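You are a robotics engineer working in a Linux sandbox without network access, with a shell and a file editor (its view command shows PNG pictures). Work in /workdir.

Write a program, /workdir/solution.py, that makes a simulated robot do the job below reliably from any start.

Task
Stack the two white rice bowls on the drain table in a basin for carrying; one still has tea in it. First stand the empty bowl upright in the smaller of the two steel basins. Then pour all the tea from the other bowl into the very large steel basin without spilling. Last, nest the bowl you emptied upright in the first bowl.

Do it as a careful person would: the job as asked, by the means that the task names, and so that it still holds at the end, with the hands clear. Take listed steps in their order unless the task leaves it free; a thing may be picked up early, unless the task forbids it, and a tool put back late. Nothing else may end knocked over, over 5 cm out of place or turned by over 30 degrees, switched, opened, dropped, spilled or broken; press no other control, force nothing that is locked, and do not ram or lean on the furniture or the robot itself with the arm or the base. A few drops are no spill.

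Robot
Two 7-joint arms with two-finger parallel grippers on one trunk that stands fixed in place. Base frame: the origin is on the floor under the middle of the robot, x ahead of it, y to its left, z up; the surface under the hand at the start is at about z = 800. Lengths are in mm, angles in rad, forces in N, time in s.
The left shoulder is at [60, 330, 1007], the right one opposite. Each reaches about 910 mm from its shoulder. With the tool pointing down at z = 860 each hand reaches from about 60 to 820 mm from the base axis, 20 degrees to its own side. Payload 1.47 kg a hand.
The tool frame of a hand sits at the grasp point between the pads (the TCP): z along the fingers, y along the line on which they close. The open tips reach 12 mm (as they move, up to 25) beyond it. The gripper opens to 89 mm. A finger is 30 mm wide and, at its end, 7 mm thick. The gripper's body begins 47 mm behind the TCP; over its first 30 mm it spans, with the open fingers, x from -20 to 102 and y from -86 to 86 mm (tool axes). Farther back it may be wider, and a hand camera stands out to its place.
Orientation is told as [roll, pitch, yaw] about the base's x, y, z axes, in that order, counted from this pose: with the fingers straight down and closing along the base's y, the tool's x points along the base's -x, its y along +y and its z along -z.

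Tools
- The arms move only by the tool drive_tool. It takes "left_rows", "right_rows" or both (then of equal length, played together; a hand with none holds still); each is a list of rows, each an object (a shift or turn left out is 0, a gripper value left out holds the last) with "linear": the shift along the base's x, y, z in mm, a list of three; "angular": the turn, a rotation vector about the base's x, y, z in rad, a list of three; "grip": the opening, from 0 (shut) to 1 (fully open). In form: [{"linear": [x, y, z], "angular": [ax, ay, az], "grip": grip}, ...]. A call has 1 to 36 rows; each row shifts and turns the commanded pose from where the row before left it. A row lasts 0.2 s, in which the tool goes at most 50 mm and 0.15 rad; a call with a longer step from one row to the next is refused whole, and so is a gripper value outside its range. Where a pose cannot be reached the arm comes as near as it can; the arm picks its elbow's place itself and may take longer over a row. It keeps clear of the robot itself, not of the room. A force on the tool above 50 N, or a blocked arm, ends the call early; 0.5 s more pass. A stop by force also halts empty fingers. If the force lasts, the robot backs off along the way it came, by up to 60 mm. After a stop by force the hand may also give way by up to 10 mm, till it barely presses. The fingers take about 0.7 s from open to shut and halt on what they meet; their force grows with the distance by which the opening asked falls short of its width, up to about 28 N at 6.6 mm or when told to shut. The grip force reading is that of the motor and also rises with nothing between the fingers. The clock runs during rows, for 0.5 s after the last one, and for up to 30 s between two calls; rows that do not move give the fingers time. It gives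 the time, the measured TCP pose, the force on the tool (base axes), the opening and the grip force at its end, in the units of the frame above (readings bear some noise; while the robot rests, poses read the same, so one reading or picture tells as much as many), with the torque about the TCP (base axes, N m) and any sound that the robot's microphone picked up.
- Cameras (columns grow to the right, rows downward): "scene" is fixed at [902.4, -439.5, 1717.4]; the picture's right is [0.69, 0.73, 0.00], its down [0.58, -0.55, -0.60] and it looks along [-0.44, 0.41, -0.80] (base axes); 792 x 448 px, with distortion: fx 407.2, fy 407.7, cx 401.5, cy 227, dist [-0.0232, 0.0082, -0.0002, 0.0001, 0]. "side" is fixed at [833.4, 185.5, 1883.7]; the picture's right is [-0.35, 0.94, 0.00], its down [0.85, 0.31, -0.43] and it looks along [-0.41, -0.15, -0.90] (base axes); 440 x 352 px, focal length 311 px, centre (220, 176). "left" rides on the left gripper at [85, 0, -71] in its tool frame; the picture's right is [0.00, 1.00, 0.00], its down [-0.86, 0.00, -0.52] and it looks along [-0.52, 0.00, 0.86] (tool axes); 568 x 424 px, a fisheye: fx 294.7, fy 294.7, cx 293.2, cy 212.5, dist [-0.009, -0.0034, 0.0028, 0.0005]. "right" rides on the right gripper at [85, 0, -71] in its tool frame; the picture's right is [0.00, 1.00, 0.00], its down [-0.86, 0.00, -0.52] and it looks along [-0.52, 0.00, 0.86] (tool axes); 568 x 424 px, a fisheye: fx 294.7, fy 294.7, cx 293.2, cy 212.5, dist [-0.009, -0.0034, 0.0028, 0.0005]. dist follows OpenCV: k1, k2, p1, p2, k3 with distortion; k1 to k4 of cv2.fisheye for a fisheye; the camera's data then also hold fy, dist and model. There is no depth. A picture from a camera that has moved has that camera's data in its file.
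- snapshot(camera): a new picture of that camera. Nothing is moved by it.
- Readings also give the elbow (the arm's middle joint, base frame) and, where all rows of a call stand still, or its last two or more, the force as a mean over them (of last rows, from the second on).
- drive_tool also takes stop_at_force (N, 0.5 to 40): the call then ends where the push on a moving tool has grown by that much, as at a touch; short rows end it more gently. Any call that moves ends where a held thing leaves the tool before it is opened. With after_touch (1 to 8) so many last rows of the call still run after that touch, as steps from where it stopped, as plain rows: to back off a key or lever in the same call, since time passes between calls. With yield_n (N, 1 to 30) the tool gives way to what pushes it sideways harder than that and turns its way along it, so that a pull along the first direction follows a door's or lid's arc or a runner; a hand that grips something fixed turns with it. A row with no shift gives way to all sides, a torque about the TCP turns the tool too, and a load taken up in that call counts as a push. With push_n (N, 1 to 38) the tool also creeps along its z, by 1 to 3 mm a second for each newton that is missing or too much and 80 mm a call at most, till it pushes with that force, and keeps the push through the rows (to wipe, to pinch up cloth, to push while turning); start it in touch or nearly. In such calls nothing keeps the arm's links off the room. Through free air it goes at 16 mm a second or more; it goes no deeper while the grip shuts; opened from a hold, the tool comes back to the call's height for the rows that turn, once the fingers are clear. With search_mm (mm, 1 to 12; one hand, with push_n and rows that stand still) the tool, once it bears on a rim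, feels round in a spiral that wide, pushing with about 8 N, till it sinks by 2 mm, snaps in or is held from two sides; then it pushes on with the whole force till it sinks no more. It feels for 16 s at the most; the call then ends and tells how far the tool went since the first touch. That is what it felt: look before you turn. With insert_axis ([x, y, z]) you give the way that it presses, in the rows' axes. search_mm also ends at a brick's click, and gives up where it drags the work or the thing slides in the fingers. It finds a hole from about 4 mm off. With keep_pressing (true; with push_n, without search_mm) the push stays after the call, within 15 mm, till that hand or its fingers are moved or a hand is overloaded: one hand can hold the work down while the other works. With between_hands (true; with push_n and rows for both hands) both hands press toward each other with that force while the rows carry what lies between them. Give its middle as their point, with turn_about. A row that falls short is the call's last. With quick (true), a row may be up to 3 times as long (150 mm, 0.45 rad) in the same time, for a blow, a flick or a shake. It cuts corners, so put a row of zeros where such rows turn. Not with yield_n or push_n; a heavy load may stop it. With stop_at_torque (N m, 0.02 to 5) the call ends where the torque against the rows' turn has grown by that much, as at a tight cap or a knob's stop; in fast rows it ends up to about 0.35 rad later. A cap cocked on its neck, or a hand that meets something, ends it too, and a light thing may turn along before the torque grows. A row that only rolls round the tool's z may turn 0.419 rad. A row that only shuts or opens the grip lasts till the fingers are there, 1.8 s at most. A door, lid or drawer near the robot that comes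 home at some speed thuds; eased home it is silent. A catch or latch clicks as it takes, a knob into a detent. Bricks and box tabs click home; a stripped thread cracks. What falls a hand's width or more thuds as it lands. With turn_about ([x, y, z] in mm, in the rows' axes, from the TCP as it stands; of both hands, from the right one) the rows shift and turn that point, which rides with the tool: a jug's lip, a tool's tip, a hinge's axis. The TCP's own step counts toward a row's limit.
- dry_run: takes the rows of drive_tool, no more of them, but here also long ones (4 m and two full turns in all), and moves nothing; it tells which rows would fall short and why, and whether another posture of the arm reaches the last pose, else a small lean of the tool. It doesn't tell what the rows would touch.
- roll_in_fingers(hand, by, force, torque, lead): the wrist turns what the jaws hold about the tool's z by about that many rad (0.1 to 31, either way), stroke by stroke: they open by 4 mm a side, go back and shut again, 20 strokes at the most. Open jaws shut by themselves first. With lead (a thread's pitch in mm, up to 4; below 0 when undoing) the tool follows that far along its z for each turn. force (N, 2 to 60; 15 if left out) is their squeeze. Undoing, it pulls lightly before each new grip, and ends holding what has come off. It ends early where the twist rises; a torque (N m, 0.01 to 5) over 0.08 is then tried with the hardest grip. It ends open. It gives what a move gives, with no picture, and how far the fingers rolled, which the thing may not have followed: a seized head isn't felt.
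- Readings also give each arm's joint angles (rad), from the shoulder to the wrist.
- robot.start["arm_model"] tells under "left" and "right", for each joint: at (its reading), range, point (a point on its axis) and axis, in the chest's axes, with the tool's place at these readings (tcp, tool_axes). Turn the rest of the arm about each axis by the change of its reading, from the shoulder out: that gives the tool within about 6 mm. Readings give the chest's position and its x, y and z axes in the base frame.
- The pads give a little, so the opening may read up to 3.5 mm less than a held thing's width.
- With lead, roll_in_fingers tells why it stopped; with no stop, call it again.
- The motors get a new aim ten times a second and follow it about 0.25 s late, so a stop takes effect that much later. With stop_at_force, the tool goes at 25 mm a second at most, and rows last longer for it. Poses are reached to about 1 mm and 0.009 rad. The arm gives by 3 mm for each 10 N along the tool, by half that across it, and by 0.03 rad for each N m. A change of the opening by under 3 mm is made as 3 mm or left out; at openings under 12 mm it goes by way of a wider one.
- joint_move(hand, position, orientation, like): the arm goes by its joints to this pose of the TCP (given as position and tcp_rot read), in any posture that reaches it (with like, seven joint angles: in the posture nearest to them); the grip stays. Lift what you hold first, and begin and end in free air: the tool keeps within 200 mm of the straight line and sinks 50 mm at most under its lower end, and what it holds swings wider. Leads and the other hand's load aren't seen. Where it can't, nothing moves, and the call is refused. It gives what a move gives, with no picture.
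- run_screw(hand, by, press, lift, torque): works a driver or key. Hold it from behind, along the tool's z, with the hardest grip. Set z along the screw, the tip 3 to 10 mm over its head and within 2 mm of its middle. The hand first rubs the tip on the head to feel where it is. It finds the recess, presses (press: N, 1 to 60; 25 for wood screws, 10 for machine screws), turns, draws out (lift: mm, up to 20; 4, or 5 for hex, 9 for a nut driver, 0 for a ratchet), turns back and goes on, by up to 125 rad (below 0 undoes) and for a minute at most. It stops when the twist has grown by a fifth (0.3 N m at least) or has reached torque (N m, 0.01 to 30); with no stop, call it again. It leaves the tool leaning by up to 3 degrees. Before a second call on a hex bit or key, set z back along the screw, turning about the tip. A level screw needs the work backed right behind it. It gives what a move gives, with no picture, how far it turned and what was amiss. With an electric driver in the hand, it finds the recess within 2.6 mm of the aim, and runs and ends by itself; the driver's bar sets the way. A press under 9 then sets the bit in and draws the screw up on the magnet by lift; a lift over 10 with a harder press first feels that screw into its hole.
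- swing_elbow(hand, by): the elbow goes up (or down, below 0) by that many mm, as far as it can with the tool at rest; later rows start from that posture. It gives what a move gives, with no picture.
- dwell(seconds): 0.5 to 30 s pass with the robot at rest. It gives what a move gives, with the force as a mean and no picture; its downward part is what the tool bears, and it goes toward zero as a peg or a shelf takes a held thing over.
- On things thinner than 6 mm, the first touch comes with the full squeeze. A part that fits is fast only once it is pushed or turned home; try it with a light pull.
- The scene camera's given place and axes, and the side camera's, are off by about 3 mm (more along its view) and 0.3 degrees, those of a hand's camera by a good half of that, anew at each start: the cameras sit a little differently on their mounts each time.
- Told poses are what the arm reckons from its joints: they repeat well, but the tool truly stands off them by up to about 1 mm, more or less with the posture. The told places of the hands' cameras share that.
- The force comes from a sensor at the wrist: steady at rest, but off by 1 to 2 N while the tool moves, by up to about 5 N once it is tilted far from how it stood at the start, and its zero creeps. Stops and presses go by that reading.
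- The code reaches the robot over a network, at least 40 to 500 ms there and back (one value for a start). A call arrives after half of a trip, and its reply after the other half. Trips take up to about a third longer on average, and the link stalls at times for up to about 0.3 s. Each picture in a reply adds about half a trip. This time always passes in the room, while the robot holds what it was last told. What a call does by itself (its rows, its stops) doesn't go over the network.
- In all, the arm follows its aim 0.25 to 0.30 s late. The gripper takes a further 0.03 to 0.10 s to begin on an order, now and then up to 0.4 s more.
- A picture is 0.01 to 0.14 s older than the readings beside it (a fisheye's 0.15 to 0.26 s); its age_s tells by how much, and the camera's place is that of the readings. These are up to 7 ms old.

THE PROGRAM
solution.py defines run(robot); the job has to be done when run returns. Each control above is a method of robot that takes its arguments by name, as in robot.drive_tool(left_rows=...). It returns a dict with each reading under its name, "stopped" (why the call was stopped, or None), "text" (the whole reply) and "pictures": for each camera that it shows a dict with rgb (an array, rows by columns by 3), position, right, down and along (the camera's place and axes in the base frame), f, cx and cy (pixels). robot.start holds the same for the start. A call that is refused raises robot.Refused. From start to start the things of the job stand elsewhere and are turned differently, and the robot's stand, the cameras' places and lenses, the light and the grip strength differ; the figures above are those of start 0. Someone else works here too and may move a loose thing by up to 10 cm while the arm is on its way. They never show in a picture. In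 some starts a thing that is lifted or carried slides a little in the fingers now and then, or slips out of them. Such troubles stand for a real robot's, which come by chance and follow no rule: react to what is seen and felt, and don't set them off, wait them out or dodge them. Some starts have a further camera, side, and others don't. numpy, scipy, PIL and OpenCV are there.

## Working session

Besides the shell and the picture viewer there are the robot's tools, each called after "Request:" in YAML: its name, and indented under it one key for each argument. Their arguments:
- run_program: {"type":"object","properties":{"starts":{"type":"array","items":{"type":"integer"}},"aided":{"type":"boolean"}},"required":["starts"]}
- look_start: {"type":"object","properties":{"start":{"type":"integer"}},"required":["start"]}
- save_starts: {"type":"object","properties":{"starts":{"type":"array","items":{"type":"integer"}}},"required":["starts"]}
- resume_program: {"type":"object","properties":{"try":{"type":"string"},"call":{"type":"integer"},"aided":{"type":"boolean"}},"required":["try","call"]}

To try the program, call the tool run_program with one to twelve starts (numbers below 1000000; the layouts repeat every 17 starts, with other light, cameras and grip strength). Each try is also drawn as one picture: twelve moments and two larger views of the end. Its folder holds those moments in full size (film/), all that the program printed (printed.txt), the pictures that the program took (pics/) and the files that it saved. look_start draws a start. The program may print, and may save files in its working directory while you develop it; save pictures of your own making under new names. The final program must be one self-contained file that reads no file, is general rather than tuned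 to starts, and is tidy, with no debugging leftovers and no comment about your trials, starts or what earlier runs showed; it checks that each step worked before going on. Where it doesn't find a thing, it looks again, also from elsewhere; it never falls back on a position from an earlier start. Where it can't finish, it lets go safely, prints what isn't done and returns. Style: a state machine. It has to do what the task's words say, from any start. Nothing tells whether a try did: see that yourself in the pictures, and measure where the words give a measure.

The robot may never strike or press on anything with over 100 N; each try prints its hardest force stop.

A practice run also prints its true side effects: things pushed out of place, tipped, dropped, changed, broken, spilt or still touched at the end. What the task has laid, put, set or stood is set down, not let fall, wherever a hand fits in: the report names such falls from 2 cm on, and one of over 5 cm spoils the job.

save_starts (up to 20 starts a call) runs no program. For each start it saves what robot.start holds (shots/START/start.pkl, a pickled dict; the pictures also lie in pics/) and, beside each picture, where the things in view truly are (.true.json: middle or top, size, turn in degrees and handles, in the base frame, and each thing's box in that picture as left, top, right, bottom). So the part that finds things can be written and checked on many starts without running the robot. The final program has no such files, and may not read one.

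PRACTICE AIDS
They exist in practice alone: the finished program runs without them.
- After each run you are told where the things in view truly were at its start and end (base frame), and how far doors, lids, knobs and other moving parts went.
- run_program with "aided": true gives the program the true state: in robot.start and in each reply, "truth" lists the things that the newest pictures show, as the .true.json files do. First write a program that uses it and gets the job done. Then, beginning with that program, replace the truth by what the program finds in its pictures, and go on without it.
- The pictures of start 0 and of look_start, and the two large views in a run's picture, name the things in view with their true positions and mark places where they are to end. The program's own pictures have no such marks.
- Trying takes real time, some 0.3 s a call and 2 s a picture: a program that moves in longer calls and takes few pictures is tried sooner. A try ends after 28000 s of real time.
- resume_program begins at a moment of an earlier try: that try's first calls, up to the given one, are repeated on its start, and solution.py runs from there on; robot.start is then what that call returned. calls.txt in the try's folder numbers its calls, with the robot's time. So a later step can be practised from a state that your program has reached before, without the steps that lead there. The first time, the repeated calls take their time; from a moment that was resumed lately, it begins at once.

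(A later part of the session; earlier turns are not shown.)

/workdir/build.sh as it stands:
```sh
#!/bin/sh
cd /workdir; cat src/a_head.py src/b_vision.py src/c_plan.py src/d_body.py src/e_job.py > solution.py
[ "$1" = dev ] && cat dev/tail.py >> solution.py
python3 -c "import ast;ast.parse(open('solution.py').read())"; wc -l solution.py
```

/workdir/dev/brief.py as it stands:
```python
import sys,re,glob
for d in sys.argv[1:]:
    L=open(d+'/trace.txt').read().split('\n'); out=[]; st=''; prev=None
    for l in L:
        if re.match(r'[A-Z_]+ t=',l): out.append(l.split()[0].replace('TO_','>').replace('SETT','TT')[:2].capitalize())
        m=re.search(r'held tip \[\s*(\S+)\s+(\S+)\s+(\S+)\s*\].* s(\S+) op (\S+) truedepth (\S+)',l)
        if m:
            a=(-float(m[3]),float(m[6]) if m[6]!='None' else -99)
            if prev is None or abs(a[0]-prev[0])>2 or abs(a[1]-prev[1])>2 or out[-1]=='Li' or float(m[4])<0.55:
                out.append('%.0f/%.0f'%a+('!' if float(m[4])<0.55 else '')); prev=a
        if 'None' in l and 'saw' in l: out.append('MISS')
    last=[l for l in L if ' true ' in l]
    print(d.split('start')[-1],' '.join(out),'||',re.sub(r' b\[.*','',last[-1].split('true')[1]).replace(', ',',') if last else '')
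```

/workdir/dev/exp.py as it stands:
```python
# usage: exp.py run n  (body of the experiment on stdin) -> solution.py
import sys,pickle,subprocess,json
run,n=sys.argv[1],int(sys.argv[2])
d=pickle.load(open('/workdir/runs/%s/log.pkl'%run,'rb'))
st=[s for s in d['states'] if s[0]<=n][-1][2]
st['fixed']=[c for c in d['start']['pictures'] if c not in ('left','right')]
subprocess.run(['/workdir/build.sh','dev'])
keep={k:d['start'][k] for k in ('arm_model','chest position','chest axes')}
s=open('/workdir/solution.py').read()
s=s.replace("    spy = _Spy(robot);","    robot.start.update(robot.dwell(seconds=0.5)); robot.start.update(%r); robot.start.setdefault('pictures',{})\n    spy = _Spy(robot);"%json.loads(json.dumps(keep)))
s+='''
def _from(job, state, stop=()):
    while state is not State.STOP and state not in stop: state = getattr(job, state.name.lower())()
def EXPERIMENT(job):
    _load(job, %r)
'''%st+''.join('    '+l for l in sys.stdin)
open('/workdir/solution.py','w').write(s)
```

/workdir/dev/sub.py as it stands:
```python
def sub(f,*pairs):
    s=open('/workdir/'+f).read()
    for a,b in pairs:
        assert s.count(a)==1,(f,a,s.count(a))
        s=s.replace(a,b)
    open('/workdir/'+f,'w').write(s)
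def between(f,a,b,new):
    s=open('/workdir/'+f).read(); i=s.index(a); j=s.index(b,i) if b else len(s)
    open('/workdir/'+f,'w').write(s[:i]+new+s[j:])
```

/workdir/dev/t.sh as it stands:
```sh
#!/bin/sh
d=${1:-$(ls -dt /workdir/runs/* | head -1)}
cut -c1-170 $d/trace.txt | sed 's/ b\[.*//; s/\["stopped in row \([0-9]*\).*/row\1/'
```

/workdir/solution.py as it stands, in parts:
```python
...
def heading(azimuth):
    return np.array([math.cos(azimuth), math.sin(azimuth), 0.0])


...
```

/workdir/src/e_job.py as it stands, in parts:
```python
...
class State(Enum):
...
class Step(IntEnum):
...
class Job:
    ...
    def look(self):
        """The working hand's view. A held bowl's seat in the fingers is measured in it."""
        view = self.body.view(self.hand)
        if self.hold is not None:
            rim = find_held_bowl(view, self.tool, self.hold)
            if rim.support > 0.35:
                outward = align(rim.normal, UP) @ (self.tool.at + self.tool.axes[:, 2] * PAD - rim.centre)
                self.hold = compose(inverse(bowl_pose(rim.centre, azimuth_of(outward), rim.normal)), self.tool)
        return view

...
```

```bash
cd /workdir && python3 dev/brief.py runs/022_*
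```

```text
29 Su Ap Gr Li 22/23 >s Se In Ap Gr Li 24/26 >b 26/26 Po >s Se Sh Tt In St ||  w[380,392,831]/0 s[378,391,829]/0 w[380,392,840]/0
30 Su Ap Gr Li 19/20 >s Se In Ap Gr Li 26/27 >b Po >s Se Sh Tt In St ||  w[388,138,831]/0 s[385,142,829]/0 w[387,139,843]/2
31 Su Ap Gr Li 18/19 >s 14/16 Se 11/13 In Ap Gr Li 25/25 >b Po 20/21 18/18 >s Se Sh Tt In St ||  w[370,376,831]/0 s[367,371,829]/0 w[370,376,840]/0
32 Su Ap Gr Li 19/22 >s 18/19 Se In Ap Gr Li 23/22 >b Po 23/23! 23/22! 24/22! >s Se 24/23! Sh Tt In St ||  w[376,234,831]/0 s[373,227,829]/0 w[376,234,842]/1
33 Su Ap Gr Li 20/20 >s Se In Ap Gr Li 30/29 >b Po 27/26! 28/27! 29/28! >s 22/20 Se 22/20! Sh Tt In St ||  w[410,328,831]/0 s[408,333,829]/0 w[410,327,842]/2
34 Su Ap Gr Li 21/22 >s Se In Ap Gr Li 28/27 >b Po >s Se Sh Tt In St ||  w[410,330,831]/0 s[406,323,829]/0 w[410,328,843]/3
35 Su Ap Gr Li 23/23 >s Se In Ap Gr Li 29/27! >b Po 28/26! >s Se Sh Tt In St ||  w[423,457,831]/0 s[421,457,829]/0 w[423,458,843]/2
36 Su Ap Gr Li 22/23! >s 22/22! Se 22/23! In Ap Gr Li 28/28 >b Po 28/28! 28/28! 29/28! 28/28! 27/27! >s 27/28! Se 27/28! Sh Tt In St ||  w[372,195,831]/0 s[370,193,829]/0 w[371,194,843]/3
37 Su Ap Gr Li 19/20! >s 22/21 Se In Ap Gr Li 27/27 >b Po >s Se Sh Tt In St ||  w[390,234,831]/0 s[386,229,829]/0 w[390,234,840]/0
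38 Su Ap Gr Li 18/20 >s 19/20! Se 19/20! In Ap Gr Li 26/27 >b 23/26 Po 27/27! 27/26! 28/26! >s 27/27! Se 27/28! Sh Tt In St ||  w[420,109,831]/0 s[418,108,829]/0 w[419,108,842]/3
39 Su Ap Gr Li 19/20 >s Se In Ap Gr Li 27/27 >b Po >s Se Sh Tt In St ||  w[492,213,831]/0 s[490,210,829]/0 w[491,212,843]/2
40 Su Ap Gr MISS Ap Gr Li 20/20 >s Se In Ap Gr Li 28/27 >b Po >s Se Sh Tt In St ||  w[375,198,831]/0 s[374,191,829]/0 w[375,199,840]/0
```

View /workdir/runs/022_start35/film.png

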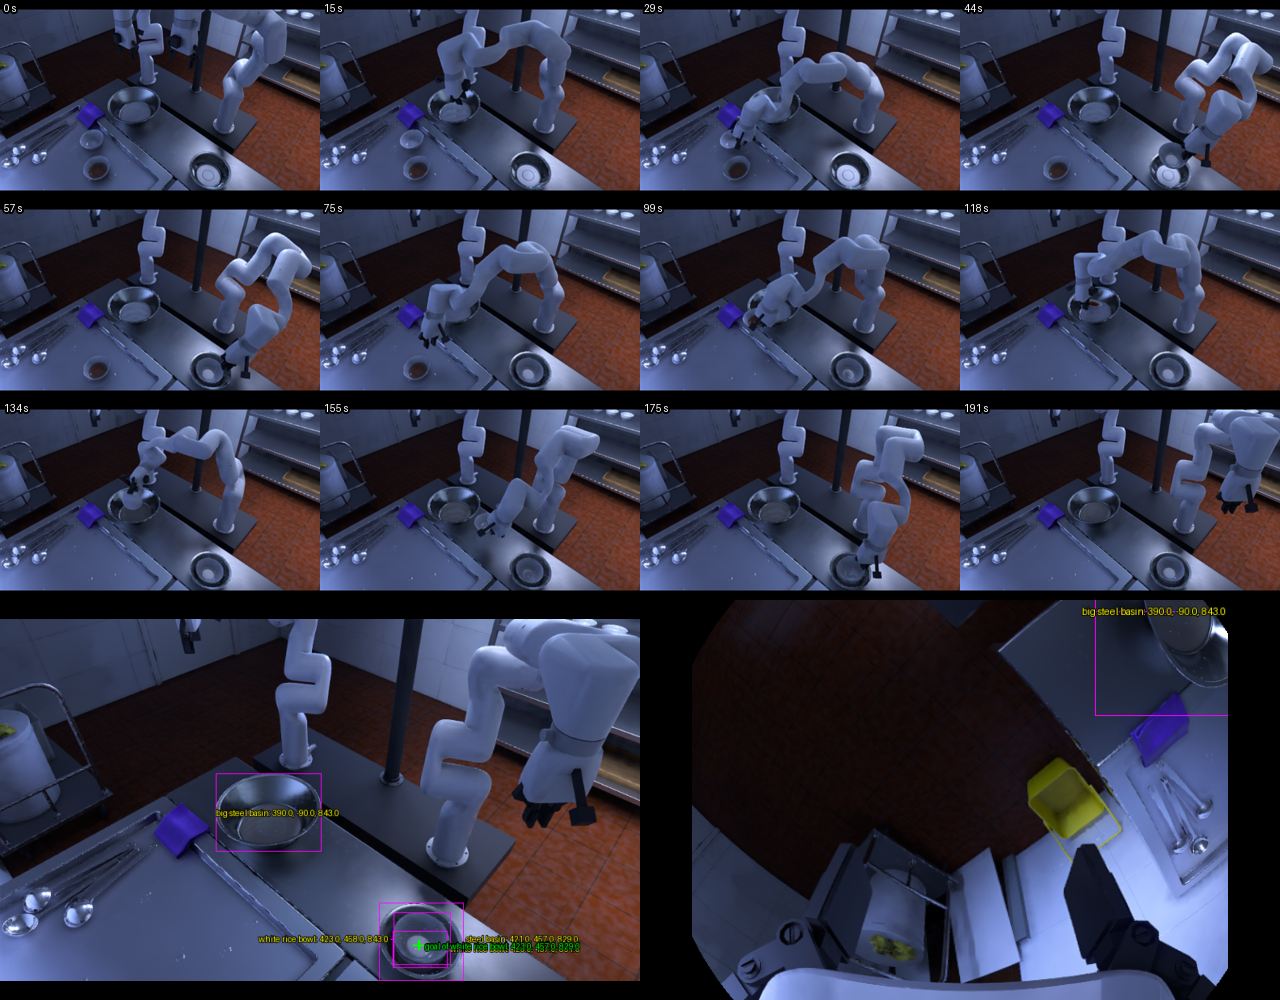

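```bash
cd /workdir && grep -h "held tip" runs/022_*/trace.txt | sed 's/.* s\(0\.[0-9]*\) op.*/\1/' | sort | head -5 | tr '\n' ' '; for d in runs/011_* runs/022_*; do [ -f $d/pics/000_side.png ] || echo -n "noside:${d##*start} "; done; echo; python3 dev/exp.py 016_start21 75 <<'EOF'
job.survey = lambda: State.INSPECT
job.run()
EOF
```

```text
0.33 0.38 0.40 0.42 0.43 
1359 solution.py
```

Request:
resume_program:
  try: "016_start21"
  call: 87
  aided: true

```text
start 21: the program ran to its end; ended at 288 s after 23 calls; force stops 0; side effects: none; picture: runs/023_start21/film.png
truly, at the start (base frame, mm): white rice bowl middle [631.0, -202.0, 795.0], turned 98.0 degrees; steel basin middle [418.0, 108.0, 829.0], turned 85.0 degrees; white rice bowl middle [747.0, 92.0, 795.0], turned -165.0 degrees; big steel basin middle [340.0, -190.0, 843.0], turned -90.0 degrees; bowl top [631.0, -202.0, 777.0], turned 98.0 degrees
truly, at the end (base frame, mm): white rice bowl middle [418.0, 109.0, 831.0], turned 22.0 degrees; steel basin middle [418.0, 108.0, 829.0], turned 85.0 degrees; white rice bowl middle [417.0, 108.0, 843.0], turned -122.0 degrees; big steel basin middle [338.0, -190.0, 843.0], turned -84.0 degrees; bowl top [418.0, 109.0, 813.0], turned 22.0 degrees
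INSPECT: the tea bowl does not stand as it should | Done: the tea is in the big basin and the bowls are stacked in the small one.
```

```bash
cd /workdir && dev/t.sh
```

```text
true w[418, 109, 831]/0 s[418, 108, 829]/0 w[414, 96, 849]/25
INSPECT t=224 #0 right
    saw small basin 1 [416.3 108.8 857. ] tilt 0.0 s0.84
    saw tea bowl 1 [415.2 106.1 873.6] tilt 24.8 s0.74
INSPECT: the tea bowl does not stand as it should
RECOVER t=224 #2 right
    saw big basin 1 [ 337.5 -191.1  886. ] tilt 0.0 s0.58
    saw small basin 1 [417.7 107.1 857. ] tilt 0.0 s0.71
    saw tea bowl 1 [414.8 105.8 869.2] tilt 24.9 s0.74
APPROACH t=234 #5 right
    saw tea bowl 1 [415.1 107.5 873.3] tilt 25.2 s0.79
GRASP t=245 #8 right
    saw tea bowl 1 [415.4 107.5 872.8] tilt 25.0 s0.80
      #11 drive_tool right 262.5 [379.8, 68.0, 907.5] F [0.3, 0.8, -0.2] op 29.6 []
SETTLE t=265 #12 right
      #15 drive_tool right 273.0 [376.3, 59.7, 880.4] F [0.3, 1.1, -1.1] op 5.6 row9
INSPECT t=280 #18 right
      #19 true w[418, 109, 831]/0 s[418, 108, 829]/0 w[417, 108, 843]/2
    saw small basin 1 [415.5 109.4 857. ] tilt 0.0 s0.76
    saw tea bowl 1 [416.  108.8 869.7] tilt 0.0 s0.89
STOP t=280 #20 right
Done: the tea is in the big basin and the bowls are stacked in the small one.
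```

```bash
cd /workdir && for n in $(seq 0 36); do [ -f shots/$n/pics/000_side.png ] || echo -n "noside:$n "; done; echo; python3 - <<'EOF'
exec(open('dev/sub.py').read())
sub('src/e_job.py',("if rim.support > 0.35:","if rim.support > 0.3:"))
EOF
./build.sh dev; cat >> solution.py <<'EOF'

def EXPERIMENT(job):
    rng = np.random.default_rng(int(job.robot.start['left_position'][0] * 10))
    job.robot.start['pictures'].pop('side', None); job.body.fixed_cameras = ['scene']
    find_all, n = job.find_all, [0]
    def fa(views):
        n[0] += 1
        return False if n[0] <= 2 else find_all(views)
    job.find_all = fa
    def off(name):
        r = job.things[name]; job.things[name] = r._replace(centre=r.centre + heading(rng.uniform(0, 6.28)) * 95); print('    FAKE', name, job.things[name].centre)
    done = set()
    def once(state, cond, act):
        f = getattr(job, state)
        def g():
            key = (state, int(job.step), act)
            if cond() and key not in done:
                done.add(key); r = act()
                if r: return r
            return f()
        setattr(job, state, g)
    once('approach', lambda: job.step is Step.POUR, lambda: off('tea bowl'))
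    once('to_big', lambda: True, lambda: off('big basin'))
    once('to_seat', lambda: True, lambda: off(job.seat_name))
    once('to_big', lambda: True, lambda: State.DEEPEN)
    once('to_seat', lambda: job.step is Step.NEST, lambda: State.DEEPEN)
    job.run()
EOF
```

```text
1359 solution.py
```

Request:
run_program:
  starts: [41,42,43,44,45,46]
  aided: true

```text
start 41: the program ran to its end; ended at 163 s after 76 calls; force stops 0; side effects: none; picture: runs/024_start41/film.png
truly, at the start (base frame, mm): white rice bowl middle [731.0, -252.0, 795.0], turned 98.0 degrees; steel basin middle [500.0, 147.0, 829.0], turned -105.0 degrees; white rice bowl middle [810.0, 38.0, 795.0], turned 13.0 degrees; big steel basin middle [440.0, -240.0, 843.0], turned -90.0 degrees; bowl top [731.0, -252.0, 777.0], turned 98.0 degrees
truly, at the end (base frame, mm): white rice bowl middle [501.0, 154.0, 831.0], turned 117.0 degrees; steel basin middle [500.0, 147.0, 829.0], turned -105.0 degrees; white rice bowl middle [810.0, 38.0, 795.0], turned 13.0 degrees; big steel basin middle [440.0, -240.0, 843.0], turned -90.0 degrees; bowl top [501.0, 154.0, 813.0], turned 117.0 degrees
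APPROACH: no hand can take the tea bowl to where it has to go | APPROACH: no hand can take the tea bowl to where it has to go | APPROACH: no hand can take the tea bowl to where it has to go | APPROACH: no hand can take the tea bowl to where it has to go | APPROACH: no hand can take the tea bowl to where it has to go | APPROACH: no hand can take the tea bowl to where it has to go | APPROACH: no hand can take the tea bowl to where it has to go | APPROACH: no hand can take the tea bowl to where it has to go | Not done: pour the tea into the big basin; nest the emptied bowl in the first.

start 42: the program ran to its end; ended at 309 s after 141 calls; force stops 0; side effects: none; picture: runs/024_start42/film.png
truly, at the start (base frame, mm): white rice bowl middle [731.0, -152.0, 795.0], turned 98.0 degrees; steel basin middle [469.0, 180.0, 829.0], turned -82.0 degrees; white rice bowl middle [729.0, 61.0, 795.0], turned 94.0 degrees; big steel basin middle [440.0, -140.0, 843.0], turned -90.0 degrees; bowl top [731.0, -152.0, 777.0], turned 98.0 degrees
truly, at the end (base frame, mm): white rice bowl middle [469.0, 186.0, 831.0], turned 134.0 degrees; steel basin middle [469.0, 180.0, 829.0], turned -82.0 degrees; white rice bowl middle [468.0, 186.0, 843.0], turned 120.0 degrees; big steel basin middle [440.0, -140.0, 843.0], turned -90.0 degrees; bowl top [469.0, 186.0, 813.0], turned 134.0 degrees
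The tea bowl has slid in the fingers; taking it anew. | TO_BIG: the left hand finds no way to go on | The tea bowl has slid in the fingers; taking it anew. | Done: the tea is in the big basin and the bowls are stacked in the small one.

start 43: the program ran to its end; ended at 271 s after 127 calls; force stops 0; side effects: none; picture: runs/024_start43/film.png
truly, at the start (base frame, mm): white rice bowl middle [700.0, -235.0, 795.0], turned -176.0 degrees; steel basin middle [471.0, 256.0, 829.0], turned 76.0 degrees; white rice bowl middle [765.0, -66.0, 795.0], turned -144.0 degrees; big steel basin middle [440.0, -240.0, 843.0], turned -90.0 degrees; bowl top [700.0, -235.0, 777.0], turned -176.0 degrees
truly, at the end (base frame, mm): white rice bowl middle [467.0, 259.0, 831.0], turned -155.0 degrees; steel basin middle [471.0, 256.0, 829.0], turned 76.0 degrees; white rice bowl middle [466.0, 258.0, 841.0], turned -110.0 degrees; big steel basin middle [440.0, -240.0, 843.0], turned -90.0 degrees; bowl top [467.0, 259.0, 813.0], turned -155.0 degrees
The tea bowl has slid in the fingers; taking it anew. | The tea bowl has slid in the fingers; taking it anew. | The upper bowl leans a little; seating it anew. | Done: the tea is in the big basin and the bowls are stacked in the small one.

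start 44: the program ran to its end; ended at 292 s after 125 calls; force stops 0; side effects: none; picture: runs/024_start44/film.png
truly, at the start (base frame, mm): white rice bowl middle [631.0, -152.0, 795.0], turned 98.0 degrees; steel basin middle [433.0, 152.0, 829.0], turned -5.0 degrees; white rice bowl middle [700.0, 89.0, 795.0], turned 133.0 degrees; big steel basin middle [340.0, -140.0, 843.0], turned -90.0 degrees; bowl top [631.0, -152.0, 777.0], turned 98.0 degrees
truly, at the end (base frame, mm): white rice bowl middle [432.0, 154.0, 831.0], turned 155.0 degrees; steel basin middle [433.0, 151.0, 829.0], turned -5.0 degrees; white rice bowl middle [432.0, 154.0, 840.0], turned 156.0 degrees; big steel basin middle [340.0, -140.0, 843.0], turned -90.0 degrees; bowl top [432.0, 154.0, 813.0], turned 155.0 degrees
The tea bowl has slid in the fingers; taking it anew. | The tea bowl has slid in the fingers; taking it anew. | The tea bowl has slid in the fingers; taking it anew. | Done: the tea is in the big basin and the bowls are stacked in the small one.

start 45: the program ran to its end; ended at 319 s after 145 calls; force stops 0; side effects: none; picture: runs/024_start45/film.png
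truly, at the start (base frame, mm): white rice bowl middle [631.0, -102.0, 795.0], turned 98.0 degrees; steel basin middle [328.0, 399.0, 829.0], turned -70.0 degrees; white rice bowl middle [729.0, 236.0, 795.0], turned 75.0 degrees; big steel basin middle [340.0, -90.0, 843.0], turned -90.0 degrees; bowl top [631.0, -102.0, 777.0], turned 98.0 degrees
truly, at the end (base frame, mm): white rice bowl middle [333.0, 394.0, 831.0], turned 100.0 degrees; steel basin middle [327.0, 396.0, 829.0], turned -70.0 degrees; white rice bowl middle [333.0, 394.0, 842.0], turned -176.0 degrees; big steel basin middle [340.0, -90.0, 843.0], turned -90.0 degrees; bowl top [333.0, 394.0, 813.0], turned 100.0 degrees
The tea bowl has slid in the fingers; taking it anew. | The tea bowl has slid in the fingers; taking it anew. | The tea bowl has slid in the fingers; taking it anew. | The upper bowl leans a little; seating it anew. | Done: the tea is in the big basin and the bowls are stacked in the small one.

start 46: the program ran to its end; ended at 314 s after 140 calls; force stops 0; side effects: none; picture: runs/024_start46/film.png
truly, at the start (base frame, mm): white rice bowl middle [631.0, -102.0, 795.0], turned 98.0 degrees; steel basin middle [378.0, 391.0, 829.0], turned -149.0 degrees; white rice bowl middle [711.0, 76.0, 795.0], turned -139.0 degrees; big steel basin middle [340.0, -90.0, 843.0], turned -90.0 degrees; bowl top [631.0, -102.0, 777.0], turned 98.0 degrees
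truly, at the end (base frame, mm): white rice bowl middle [377.0, 396.0, 831.0], turned 145.0 degrees; steel basin middle [378.0, 391.0, 829.0], turned -149.0 degrees; white rice bowl middle [377.0, 396.0, 840.0], turned -35.0 degrees; big steel basin middle [340.0, -90.0, 843.0], turned -90.0 degrees; bowl top [377.0, 396.0, 813.0], turned 145.0 degrees
The tea bowl has slid in the fingers; taking it anew. | The tea bowl has slid in the fingers; taking it anew. | TO_SEAT: the right hand finds no way to go on | Done: the tea is in the big basin and the bowls are stacked in the small one.
```

```bash
cd /workdir && python3 dev/brief.py runs/024_*
```

```text
41 Su Ap Gr Li 20/21 >s MISS MISS MISS >s Se In Ap Re MISS Ap Re MISS Ap Re MISS Ap Re MISS Ap Re MISS Ap Re MISS Ap Re MISS Ap St ||  w[501,154,831]/0 s[500,147,829]/0 w[810,38,795]/0
42 Su Ap Gr Li 18/19 >s MISS >s Se 20/20 In Ap MISS Ap Gr Li 27/26 De Li 26/26 >b Re Ap Gr Li 27/26 >b 28/26! Po De Li 28/27 >s MISS MISS MISS MISS MISS MISS MISS >s Se Sh Tt In St ||  w[469,186,831]/0 s[469,180,829]/0 w[468,186,843]/2
43 Su Ap Gr Li 16/17 >s MISS >s Se 17/17! In Ap MISS Ap Gr Li 29/28! De Li 29/27 >b 26/26 MISS >b Po 28/27 De Li 23/23 >s MISS >s Se Sh Tt In Ap Gr Tt In St ||  w[467,259,831]/0 s[471,256,829]/0 w[466,258,841]/3
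44 Su Ap Gr Li 20/20 >s MISS >s Se In Ap MISS Ap Gr Li 22/22 De Li 19/18 >b 10/10 MISS De Li 20/21 >b Po 22/22 De Li 27/26 >s MISS MISS MISS MISS MISS >s 20/21 Se Sh Tt In St ||  w[432,154,831]/0 s[433,151,829]/0 w[432,154,840]/0
45 Su Ap Gr Li 17/20 >s 15/20! MISS >s Se In Ap MISS Ap Gr Li 24/24 De Li 27/26 >b 14/14 MISS De Li 24/23 >b Po 20/20 16/15 De Li 26/26 >s MISS MISS MISS >s Se Sh Tt In Ap Gr MISS MISS Tt In St ||  w[333,394,831]/0 s[327,396,829]/0 w[333,394,842]/0
46 Su Ap Gr MISS Ap Gr Li 19/20 >s MISS >s Se In Ap MISS Ap Gr Li 27/27 De Li 28/27 >b MISS >b Po De Li 27/26 >s Re MISS Ap Gr Li 27/26 >s MISS >s Se Sh Tt In St ||  w[377,396,831]/0 s[378,391,829]/0 w[377,396,840]/0
```

```bash
cd /workdir && dev/t.sh runs/024_start41 | grep -v "held tip" | head -70; echo ....; dev/t.sh runs/024_start42 | grep -v "held tip" | awk '/^TO_SEAT/{n++} n>=3' | head -30
```

```text
true w[731, -252, 795]/0 s[500, 147, 829]/0 w[810, 38, 795]/0
SURVEY t=0 #0 None
    all True big basin [ 441.2 -237.6  886. ] tilt 0.0 s0.69; small basin [499.9 146.2 857. ] tilt 0.0 s0.79; empty bowl [ 728.8 -250.2  820. ] tilt 0.0 s0.85; tea bowl [
APPROACH t=22 #13 right
    saw empty bowl 1 [ 729. -250.  820.] tilt 0.0 s0.86
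    advance 2.0
GRASP t=30 #16 right
    saw empty bowl 1 [ 729.5 -250.3  820. ] tilt 0.0 s0.86
    advance 1.9
      #19 drive_tool right 38.9 [709.1, -305.7, 822.1] F [-0.5, -1.1, -0.2] op 29.5 []
LIFT t=41 #20 right
      #22 true w[721, -274, 938]/0 s[500, 147, 829]/0 w[810, 38, 795]/0
    FAKE small basin [411.7 111.  857. ]
TO_SEAT t=45 #22 right
      #25 true w[414, 115, 937]/1 s[500, 147, 829]/0 w[810, 38, 795]/0
    saw small basin 1 None
    saw small basin 1 None
    saw small basin 2 None
    saw small basin 2 [500.7 148.9 857. ] tilt 0.0 s0.55
TO_SEAT t=53 #27 right
      #30 true w[502, 152, 938]/0 s[500, 147, 829]/0 w[810, 38, 795]/0
    saw small basin 1 [498.4 147.4 857. ] tilt 0.0 s0.85
SET_DOWN t=58 #30 right
      #32 true w[500, 152, 879]/0 s[500, 147, 829]/0 w[810, 38, 795]/0
    saw small basin 1 [500.  148.1 857. ] tilt 0.0 s0.70
      #34 drive_tool right 67.8 [497.8, 94.8, 858.7] F [-0.4, -0.5, 0.2] op 5.6 row14
INSPECT t=74 #37 right
      #38 true w[501, 154, 831]/0 s[500, 147, 829]/0 w[810, 38, 795]/0
    saw small basin 1 [497.4 146.7 857. ] tilt 0.0 s0.85
    saw empty bowl 1 [499.4 154.  857.4] tilt 0.0 s0.90
    FAKE tea bowl [756.9 117.3 820. ]
APPROACH t=74 #39 right
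APPROACH: no hand can take the tea bowl to where it has to go
RECOVER t=74 #39 right
    saw big basin 2 None
    saw small basin 2 [500.1 142.  857. ] tilt 0.0 s0.67
    saw tea bowl 1 [809.   39.1 820. ] tilt 0.0 s0.78
APPROACH t=82 #43 right
APPROACH: no hand can take the tea bowl to where it has to go
RECOVER t=82 #43 right
    saw big basin 2 None
    saw small basin 2 [499.8 147.1 857. ] tilt 0.0 s0.60
    saw tea bowl 1 [806.  38. 820.] tilt 0.0 s0.81
APPROACH t=93 #48 right
APPROACH: no hand can take the tea bowl to where it has to go
RECOVER t=93 #48 right
    saw big basin 2 None
    saw small basin 2 [500.2 146.9 857. ] tilt 0.0 s0.60
    saw tea bowl 1 [807.5  37.3 820. ] tilt 0.0 s0.84
APPROACH t=104 #53 right
APPROACH: no hand can take the tea bowl to where it has to go
RECOVER t=104 #53 right
    saw big basin 2 None
    saw small basin 2 [500.3 145.1 857. ] tilt 0.0 s0.55
    saw tea bowl 1 [807.6  38.  820. ] tilt 0.0 s0.84
APPROACH t=114 #58 right
APPROACH: no hand can take the tea bowl to where it has to go
RECOVER t=114 #58 right
    saw big basin 2 None
    saw small basin 2 [500.8 145.7 857. ] tilt 0.0 s0.58
    saw tea bowl 1 [807.4  37.2 820. ] tilt 0.0 s0.81
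APPROACH t=125 #63 right
APPROACH: no hand can take the tea bowl to where it has to go
RECOVER t=125 #63 right
    saw big basin 2 None
    saw small basin 2 [500.9 146.1 857. ] tilt 0.0 s0.61
    saw tea bowl 1 [807.   37.2 820. ] tilt 0.0 s0.81
APPROACH t=136 #68 right
APPROACH: no hand can take the tea bowl to where it has to go
RECOVER t=136 #68 right
....
TO_SEAT t=256 #110 left
      #113 true w[471, 185, 831]/0 s[469, 180, 829]/0 w[393, 127, 937]/1
    saw empty bowl 1 None
    saw empty bowl 1 None
    saw empty bowl 2 None
    saw empty bowl 2 None
      #117 true w[471, 185, 831]/0 s[469, 180, 829]/0 w[365, 75, 997]/1
      #118 true w[471, 185, 831]/0 s[469, 180, 829]/0 w[365, 76, 997]/1
    saw empty bowl 2 None
    saw empty bowl 2 None
      #120 true w[471, 185, 831]/0 s[469, 180, 829]/0 w[454, 129, 1013]/1
    saw empty bowl 2 None
    saw empty bowl 2 [471.1 181.5 857.2] tilt 0.0 s0.84
TO_SEAT t=271 #121 left
      #124 true w[471, 185, 831]/0 s[469, 180, 829]/0 w[471, 183, 937]/1
    saw empty bowl 1 [471.3 182.7 857.2] tilt 0.0 s0.96
SET_DOWN t=275 #124 left
      #126 true w[471, 185, 831]/0 s[469, 180, 829]/0 w[471, 185, 887]/0
    saw empty bowl 1 [471.1 182.9 857.2] tilt 0.0 s0.73
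      #128 drive_tool left 285.9 [412.5, 182.7, 885.7] F [-0.3, -0.6, -0.1] op 5.9 row15
SHORTEN t=286 #128 left
      #130 drive_tool left 289.8 [411.4, 183.2, 901.9] F [-0.3, -0.1, -0.1] op 30.0 []
SETTLE t=291 #131 left
      #134 drive_tool left 297.7 [405.7, 183.0, 881.4] F [-1.1, 0.3, 0.2] op 5.6 row9
INSPECT t=303 #137 left
      #138 true w[469, 186, 831]/0 s[469, 180, 829]/0 w[468, 186, 843]/2
    saw small basin 1 [468.1 177.7 857. ] tilt 0.0 s0.78
    saw tea bowl 1 [468.5 183.3 870.6] tilt 0.0 s0.88
STOP t=303 #139 left
Done: the tea is in the big basin and the bowls are stacked in the small one.
```

```bash
cd /workdir && ls && cat build.sh && wc -l src/*.py && cat src/a_head.py src/c_plan.py
```

```text
build.sh
dev
pics
runs
shots
solution.py
src
start0
summ.py
#!/bin/sh
cd /workdir; cat src/a_head.py src/b_vision.py src/c_plan.py src/d_body.py src/e_job.py > solution.py
[ "$1" = dev ] && cat dev/tail.py >> solution.py
python3 -c "import ast;ast.parse(open('solution.py').read())"; wc -l solution.py
  144 src/a_head.py
  292 src/b_vision.py
  221 src/c_plan.py
   86 src/d_body.py
  539 src/e_job.py
 1282 total
"""Stack two rice bowls in the small steel basin, pouring the second one's tea into the big basin.

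Bowls and basins are found as rings of known size in the pictures. A bowl is pinched by its
wall, its seat in the fingers is measured after every move, and the hand, the side of the pinch
and the way of pouring are chosen with a model of the arms. `Job` is the state machine.
Lengths are in mm and angles in rad, in the base frame unless said otherwise.
"""
import math
from collections import namedtuple
from enum import Enum, IntEnum, auto

import cv2
import numpy as np
from scipy import ndimage, signal, spatial
from scipy.spatial.transform import Rotation

Shape = namedtuple("Shape", "radius height")      # of the rim, and of the rim above the foot
Pose = namedtuple("Pose", "at axes")              # a place, and a frame's axes as columns
Ring = namedtuple("Ring", "centre normal radius support")

BOWL, SMALL, BIG = Shape(60.4, 52.0), Shape(91.0, 57.0), Shape(148.0, 86.0)
BIG_FLOOR = Shape(97.0, 3.0)                      # the edge of the big basin's flat floor
BOWL_PROFILE = ((62, 1), (57, -22), (47, -38), (27, -53))     # outer radius, height over the rim
RIM_EDGES = ((0.0, 0.0), (2.0, 1.2))              # a rim's outer and inner edge from close by: inset, rise
TABLE_Z, DRAIN_Z = 800.0, 768.0
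RIM_ON_DRAIN, RIM_IN_BASIN = DRAIN_Z + BOWL.height, TABLE_Z + 4 + BOWL.height      # of a standing bowl
NEST_RISE = 10.0              # a nested bowl's rim over the lower bowl's
ROOM_IN_SMALL, ROOM_IN_BIG = 5.0, 35.0    # a bowl is stood this far off a basin's middle, away from the hand
LEVEL, UPRIGHT = math.radians(4), math.radians(8)         # a bowl's lean: what is aimed at, and what will do
WORK_AREA = ((120.0, 1050.0), (-600.0, 700.0))
SURVEY_PLACES = ((680.0, 80.0, DRAIN_Z), (680.0, -150.0, DRAIN_Z), (400.0, 280.0, TABLE_Z), (400.0, -150.0, TABLE_Z))
CARRY_Z = TABLE_Z + BIG.height + BOWL.height + 25     # a carried bowl's rim

WALL_LEAN = math.radians(21)  # of a bowl's wall, where it is pinched
PINCH_RADIUS = 58.0
DEEP_PINCH, PLAIN_PINCH, SHORT_PINCH = 29.0, 23.0, 13.0       # down the wall: with tea, without, and for nesting
SLID_WITH_TEA, SLID, SLID_FAR = 20.0, 15.0, 11.0              # pinches that are too short to go on with
THINNEST_WALL, THICKEST_WALL = 2.0, 12.0                      # as the opening reads
FINGER_TIP, PAD = 24.5, 14.5  # beyond the TCP, fingers nearly shut
FULL_OPENING, STRADDLE_OPENING, RELEASE_OPENING = 89.0, 30.0, 17.0
POUR_TILT = math.radians(100)

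ROW_TIME = 0.2
FREE_SPEED, CARRY_SPEED, TEA_SPEED, CAREFUL_SPEED, POUR_SPEED = 200.0, 130.0, 100.0, 65.0, 45.0     # mm/s

UP = np.array([0.0, 0.0, 1.0])
FINGERS_DOWN = np.diag([-1.0, 1.0, -1.0])
HANDS = ("left", "right")


class Trouble(Exception):
    """A step did not work out."""


# ---------------------------------------------------------------- geometry

def norm(vector):
    return float(np.linalg.norm(vector))


def turn(axis, angle):
    """The rotation about a unit axis."""
    x, y, z = axis
    c, s = math.cos(angle), math.sin(angle)
    k = 1 - c
    return np.array([[c + x * x * k, x * y * k - z * s, x * z * k + y * s],
                     [y * x * k + z * s, c + y * y * k, y * z * k - x * s],
                     [z * x * k - y * s, z * y * k + x * s, c + z * z * k]])


def rotation_vector(matrix):
    return cv2.Rodrigues(matrix)[0].ravel()


def rotation_matrix(vector):
    return cv2.Rodrigues(np.asarray(vector, float))[0]


def heading(azimuth):
    return np.array([math.cos(azimuth), math.sin(azimuth), 0.0])


def azimuth_of(vector):
    return math.atan2(vector[1], vector[0])


def tilt_of(normal):
    return math.acos(min(1.0, normal[2]))


def gap(a, b):
    """The level distance between two places."""
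    return norm((a - b)[:2])


def align(a, b):
    """The least rotation that takes unit vector a to b."""
    axis = np.cross(a, b)
    return np.eye(3) if norm(axis) < 1e-9 else turn(axis / norm(axis), math.atan2(norm(axis), a @ b))


def compose(outer, inner):
    return Pose(outer.at + outer.axes @ inner.at, outer.axes @ inner.axes)


def inverse(pose):
    return Pose(-pose.axes.T @ pose.at, pose.axes.T)


def shifted(pose, shift):
    return Pose(pose.at + shift, pose.axes)


def circle(centre, normal, radius, count):
    angles = np.linspace(0, 2 * math.pi, count, endpoint=False)
    flat = np.c_[np.cos(angles), np.sin(angles), np.zeros(count)]
    return centre + radius * flat @ align(UP, normal).T


def bowl_pose(centre, azimuth, normal=UP):
    """A bowl's frame: at the middle of its rim, z out of its mouth, x to the pinched side."""
    return Pose(centre, align(UP, normal) @ turn(UP, azimuth))


def pinch(side, lean, depth):
    """The tool's pose in a bowl's frame; side (1 or -1) puts the camera to one side or the other."""
    z = -np.array([math.sin(WALL_LEAN), 0.0, math.cos(WALL_LEAN)])
    y = side * np.array([math.cos(WALL_LEAN), 0.0, -math.sin(WALL_LEAN)])
    axes = np.c_[np.cross(y, z), y, z] @ turn((0, 1, 0), lean)
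    pad = np.array([PINCH_RADIUS, 0.0, 0.0]) + z * (depth - FINGER_TIP + PAD)
    return Pose(pad - axes[:, 2] * PAD, axes)


def box(xs, ys, zs):
    return np.array([(x, y, z) for x in xs for y in ys for z in zs], float)


def finger_parts(opening):
    """The corners of the fingers' tips, backs and links, in the tool's frame."""
    half = opening / 2
    return [box((-width, width), (side * (half + inner), side * (half + outer)), zs)
            for side in (1, -1)
            for width, inner, outer, zs in ((15, 0, 8, (-5, 25)), (15, 0, 19, (-30, 3)), (18, 5, 42, (-60, -28)))]


# ---------------------------------------------------------------- paths and planning
# A path is a function from 0..1 to a Pose.

Option = namedtuple("Option", "hold azimuth paths cost")      # one way to do one leg of a bowl's trip
Obstacle = namedtuple("Obstacle", "centre radius")            # an upright, hollow cylinder; centre is its top's

HAND_POINTS = np.vstack([box((-18, 18), (-57, 57), (-30, -42)),
                         box((-38, 0, 38), (-55, -20, 20, 55), (-55, -85, -115)),
                         box((70, 102), (-25, 25), (-50, -80, -105))])
LINK_RADIUS = 55.0
PINCH_SIDES = (0, -0.35, 0.35, -0.7, 0.7, -1.1, 1.1, -1.6, 1.6)       # from the side that faces the shoulder
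HOVER = 115.0                 # the hand looks at a bowl from this far behind its pinch
CAMERA_IN_TOOL = np.array([85.0, 0.0, -71.0])


def yaw_between(a, b):
    change = b.axes @ a.axes.T
    return math.atan2(change[1, 0] - change[0, 1], change[0, 0] + change[1, 1])


def line(a, b, long_way=False):
    """The straight path between two poses; it turns about the vertical the short or the long way."""
    yaw = yaw_between(a, b)
    rest = rotation_vector(turn(UP, -yaw) @ b.axes @ a.axes.T)
    if long_way:
        yaw -= math.copysign(2 * math.pi, yaw)
    return lambda t: Pose(a.at + (b.at - a.at) * t, turn(UP, yaw * t) @ rotation_matrix(rest * t) @ a.axes)


def lines(a, b):
    return [line(a, b)] + ([line(a, b, True)] if abs(yaw_between(a, b)) > 1.2 else [])


def carrying(path, hold):
    """The tool's path that takes the bowl it holds along a path."""
    return lambda t: compose(path(t), hold)


def part_of(path, begin, end):
    return lambda t: path(begin + (end - begin) * t)


def steps_for(path, shift, angle):
    """How many even steps of at most this shift and angle the path takes."""
    poses = [path(t) for t in np.linspace(0, 1, 9)]
    return max(1, math.ceil(8 * max(max(norm(b.at - a.at) / shift, norm(rotation_vector(b.axes @ a.axes.T)) / angle)
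                                    for a, b in zip(poses, poses[1:]))))


def waypoints(paths, shift=50, angle=0.2):
    return [path(t) for path in paths for t in np.linspace(0, 1, steps_for(path, shift, angle) + 1)[1:]]


def backed_off(bowl, distance):
    """The bowl's frame drawn back along the pinched wall: how the fingers come and go."""
    return shifted(bowl, bowl.axes @ [math.sin(WALL_LEAN), 0, math.cos(WALL_LEAN)] * distance)


def lifting(bowl):
    """A bowl's path up to the carrying height, where it is level and a little nearer the hand."""
    azimuth = azimuth_of(bowl.axes[:, 0])
    rise = line(bowl, bowl_pose(np.r_[bowl.at[:2], CARRY_Z], azimuth))
    return lambda t: shifted(rise(t), heading(azimuth) * 25 * t ** 3)


def pouring(basin, azimuth):
    """A bowl's path as it tips away from the hand, its lip low over the middle of the basin."""
    ahead = -heading(azimuth)

    def path(t):
        axes = turn(np.cross(UP, ahead), POUR_TILT * t) @ turn(UP, azimuth)
        lip = basin + ahead * (40 - 60 * t) + UP * (14 - 36 * t)
        return Pose(lip + axes[:, 0] * BOWL.radius, axes)
    return path


def clearance(points, obstacles, floor):
    least = points[:, 2].min() - floor
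    for centre, radius in obstacles:
        beside, above = np.linalg.norm(points[:, :2] - centre[:2], axis=1) - radius, points[:, 2] - centre[2]
        least = min(least, np.max([beside, above, above / 2 - beside - 10], axis=0).min())
    return least


class Arm:
    """A model of one arm that, like the real one, follows the tool with the least joint motion."""

    def __init__(self, start, hand):
        model = start["arm_model"][hand]
        chest = Pose(np.array(start["chest position"], float), np.array(start["chest axes"], float).T)
        self.home = np.array(model["at"])
        self.low, self.high = np.array(model["range"]).T
        self.points = chest.at + np.array(model["point"]) @ chest.axes.T
        self.axes = np.array(model["axis"]) @ chest.axes.T
        self.axes /= np.linalg.norm(self.axes, axis=1)[:, None]
        tool_axes = Rotation.from_matrix(np.array(model["tool_axes"]).T).as_matrix()
        self.tool = compose(chest, Pose(np.array(model["tcp"]), tool_axes))
        self.shoulder = self.points[0]
        self.reach = max(norm(self.forward(np.r_[0, 0, 0, bend, 0, 0, 0])[1][4] - self.shoulder)
                         for bend in np.linspace(self.low[3], self.high[3], 60))

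    def forward(self, joints):
        """The tool's pose, and a point and the axis of each joint."""
        rotation, shift = np.eye(3), np.zeros(3)
        points, axes = np.empty((7, 3)), np.empty((7, 3))
        for n, angle in enumerate(joints - self.home):
            points[n], axes[n] = rotation @ self.points[n] + shift, rotation @ self.axes[n]
            rotation = rotation @ turn(self.axes[n], angle)
            shift = points[n] - rotation @ self.points[n]
        return compose(Pose(shift, rotation), self.tool), points, axes

    def follow(self, joints, paths, obstacles):
        """The cost of some paths (infinite where they can't be followed), and the joints after them."""
        worst, travel = np.ones(6), 0.0
        for goal in waypoints(paths):
            before = joints
            for attempt in range(4):
                tool, points, axes = self.forward(joints)
                error = np.r_[(goal.at - tool.at) / 300, rotation_vector(goal.axes @ tool.axes.T)]
                if attempt and abs(error).max() < 0.006:
                    break
                jacobian = np.vstack([np.cross(axes, tool.at - points).T / 300, axes.T])
                joints = joints + jacobian.T @ np.linalg.solve(jacobian @ jacobian.T + 1e-3 * np.eye(6), error)
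            links = np.array([points[3], (points[3] + points[4]) / 2, points[4], points[6],
                              goal.at - goal.axes[:, 2] * 170])
            margins = (2 - abs(error).max() / 0.01,
                       (self.reach - 4 - norm(points[4] - self.shoulder)) / 40,
                       (np.minimum(joints - self.low, self.high - joints).min() - 0.05) / 0.35,
                       (0.9 - abs(joints - before).max()) / 0.45,
                       (clearance(goal.at + HAND_POINTS @ goal.axes.T, obstacles, TABLE_Z + 15) - 3) / 15,
                       (clearance(links, obstacles, TABLE_Z) - LINK_RADIUS) / 30)
            worst = np.minimum(worst, margins)
            if worst.min() < 0:
                return math.inf, joints
            travel += norm(joints - before)
        return float(((1 - worst) ** 2).sum()) + 0.02 * travel, joints

    def rank(self, joints, options, obstacles):
        """The options that can be followed, the best first, as (cost, joints after, option)."""
        rated = [(*self.follow(joints, option.paths, obstacles), option) for option in options]
        return sorted(((cost + option.cost, after, option) for cost, after, option in rated if cost < math.inf),
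                      key=lambda entry: entry[0])

    def picks(self, tool, ring, depth, obstacles):
        """Ways to go to a bowl, pinch it and lift it."""
        fingers = np.vstack(finger_parts(STRADDLE_OPENING))
        for offset in PINCH_SIDES:
            azimuth = azimuth_of(self.shoulder - ring.centre) + offset
            bowl = bowl_pose(ring.centre, azimuth, ring.normal)
            for side in (1, -1):
                for lean in (0, 0.3, 0.6) if offset else (0,):
                    hold = pinch(side, math.copysign(lean, offset * side), depth)
                    grasp, hover = compose(bowl, hold), compose(backed_off(bowl, HOVER), hold)
                    if (clearance(grasp.at + HAND_POINTS @ grasp.axes.T, obstacles, TABLE_Z + 15) < 3
                            or clearance(grasp.at + fingers @ grasp.axes.T, obstacles, DRAIN_Z) < 1):
                        continue
                    for path in lines(tool, hover):
                        yield Option(hold, azimuth, [path, line(hover, grasp), carrying(lifting(bowl), hold)],
                                     0.1 * abs(offset) + 1.2 * lean)

    def pours(self, tool, hold, basin):
        """Ways to take the held bowl over a basin, tip it out and bring it back up."""
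        bowl = compose(tool, inverse(hold))
        for azimuth in np.arange(0, 2 * math.pi, math.pi / 8):
            tipping = pouring(basin, azimuth)
            over = bowl_pose(np.r_[tipping(0).at[:2], CARRY_Z], azimuth)
            for path in lines(bowl, over):
                legs = [path, line(over, tipping(0)), tipping, part_of(tipping, 1, 0), line(tipping(0), over)]
                yield Option(hold, azimuth, [carrying(leg, hold) for leg in legs], 0.0)

    def settings(self, tool, hold, seat, room):
        """Ways to take the held bowl over a seat, lower it and draw the hand back."""
        bowl = compose(tool, inverse(hold))
        for offset in PINCH_SIDES:
            azimuth = azimuth_of(self.shoulder - seat) + offset
            down = bowl_pose(seat - heading(azimuth) * room, azimuth)
            over = Pose(np.r_[down.at[:2], CARRY_Z], down.axes)
            for path in lines(bowl, over):
                legs = [path, line(over, down), line(down, backed_off(down, HOVER))]
                yield Option(hold, azimuth, [carrying(leg, hold) for leg in legs], 0.05 * abs(offset))

    def lookouts(self, tool, place, height):
        """Ways to put the hand's camera at a height over a place, the fingers out of its sight."""
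        for offset in np.arange(-math.pi, math.pi, math.pi / 4):
            azimuth = azimuth_of(place - self.shoulder) + offset
            for lean in (0.0, 0.4):
                axes = turn(UP, azimuth) @ turn((0, 1, 0), -lean) @ FINGERS_DOWN
                camera = place + UP * height - heading(azimuth) * height * math.tan(0.45 + lean)
                for path in lines(tool, Pose(camera - axes @ CAMERA_IN_TOOL, axes)):
                    yield Option(None, azimuth, [path], lean)

    def parkings(self, tool):
        """Ways to a place of rest, high up and out to the arm's own side."""
        place = self.shoulder + [210, math.copysign(210, self.shoulder[1]), 190]
        for yaw in np.arange(0, 2 * math.pi, math.pi / 4):
            for path in lines(tool, Pose(place, turn(UP, yaw) @ FINGERS_DOWN)):
                yield Option(None, yaw, [path], 0.0)

    def plan(self, joints, tool, legs, obstacles, wanted=4):
        """Options for the first of some legs that let the others follow, by the cost of the whole.

        A leg makes its options from the tool's pose and its hold on the bowl."""
        def cost_of_rest(joints, option, rest):
            if not rest:
                return 0.0
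            for cost, after, following in self.rank(joints, rest[0](option.paths[-1](1), option.hold), obstacles)[:4]:
                cost += cost_of_rest(after, following, rest[1:])
                if cost < math.inf:
                    return cost
            return math.inf

        found = []
        for cost, after, option in self.rank(joints, legs[0](tool, None), obstacles)[:30]:
            cost += cost_of_rest(after, option, legs[1:])
            if cost < math.inf:
                found.append((cost, option))
                if len(found) >= wanted:
                    break
        return sorted(found, key=lambda entry: entry[0])
```

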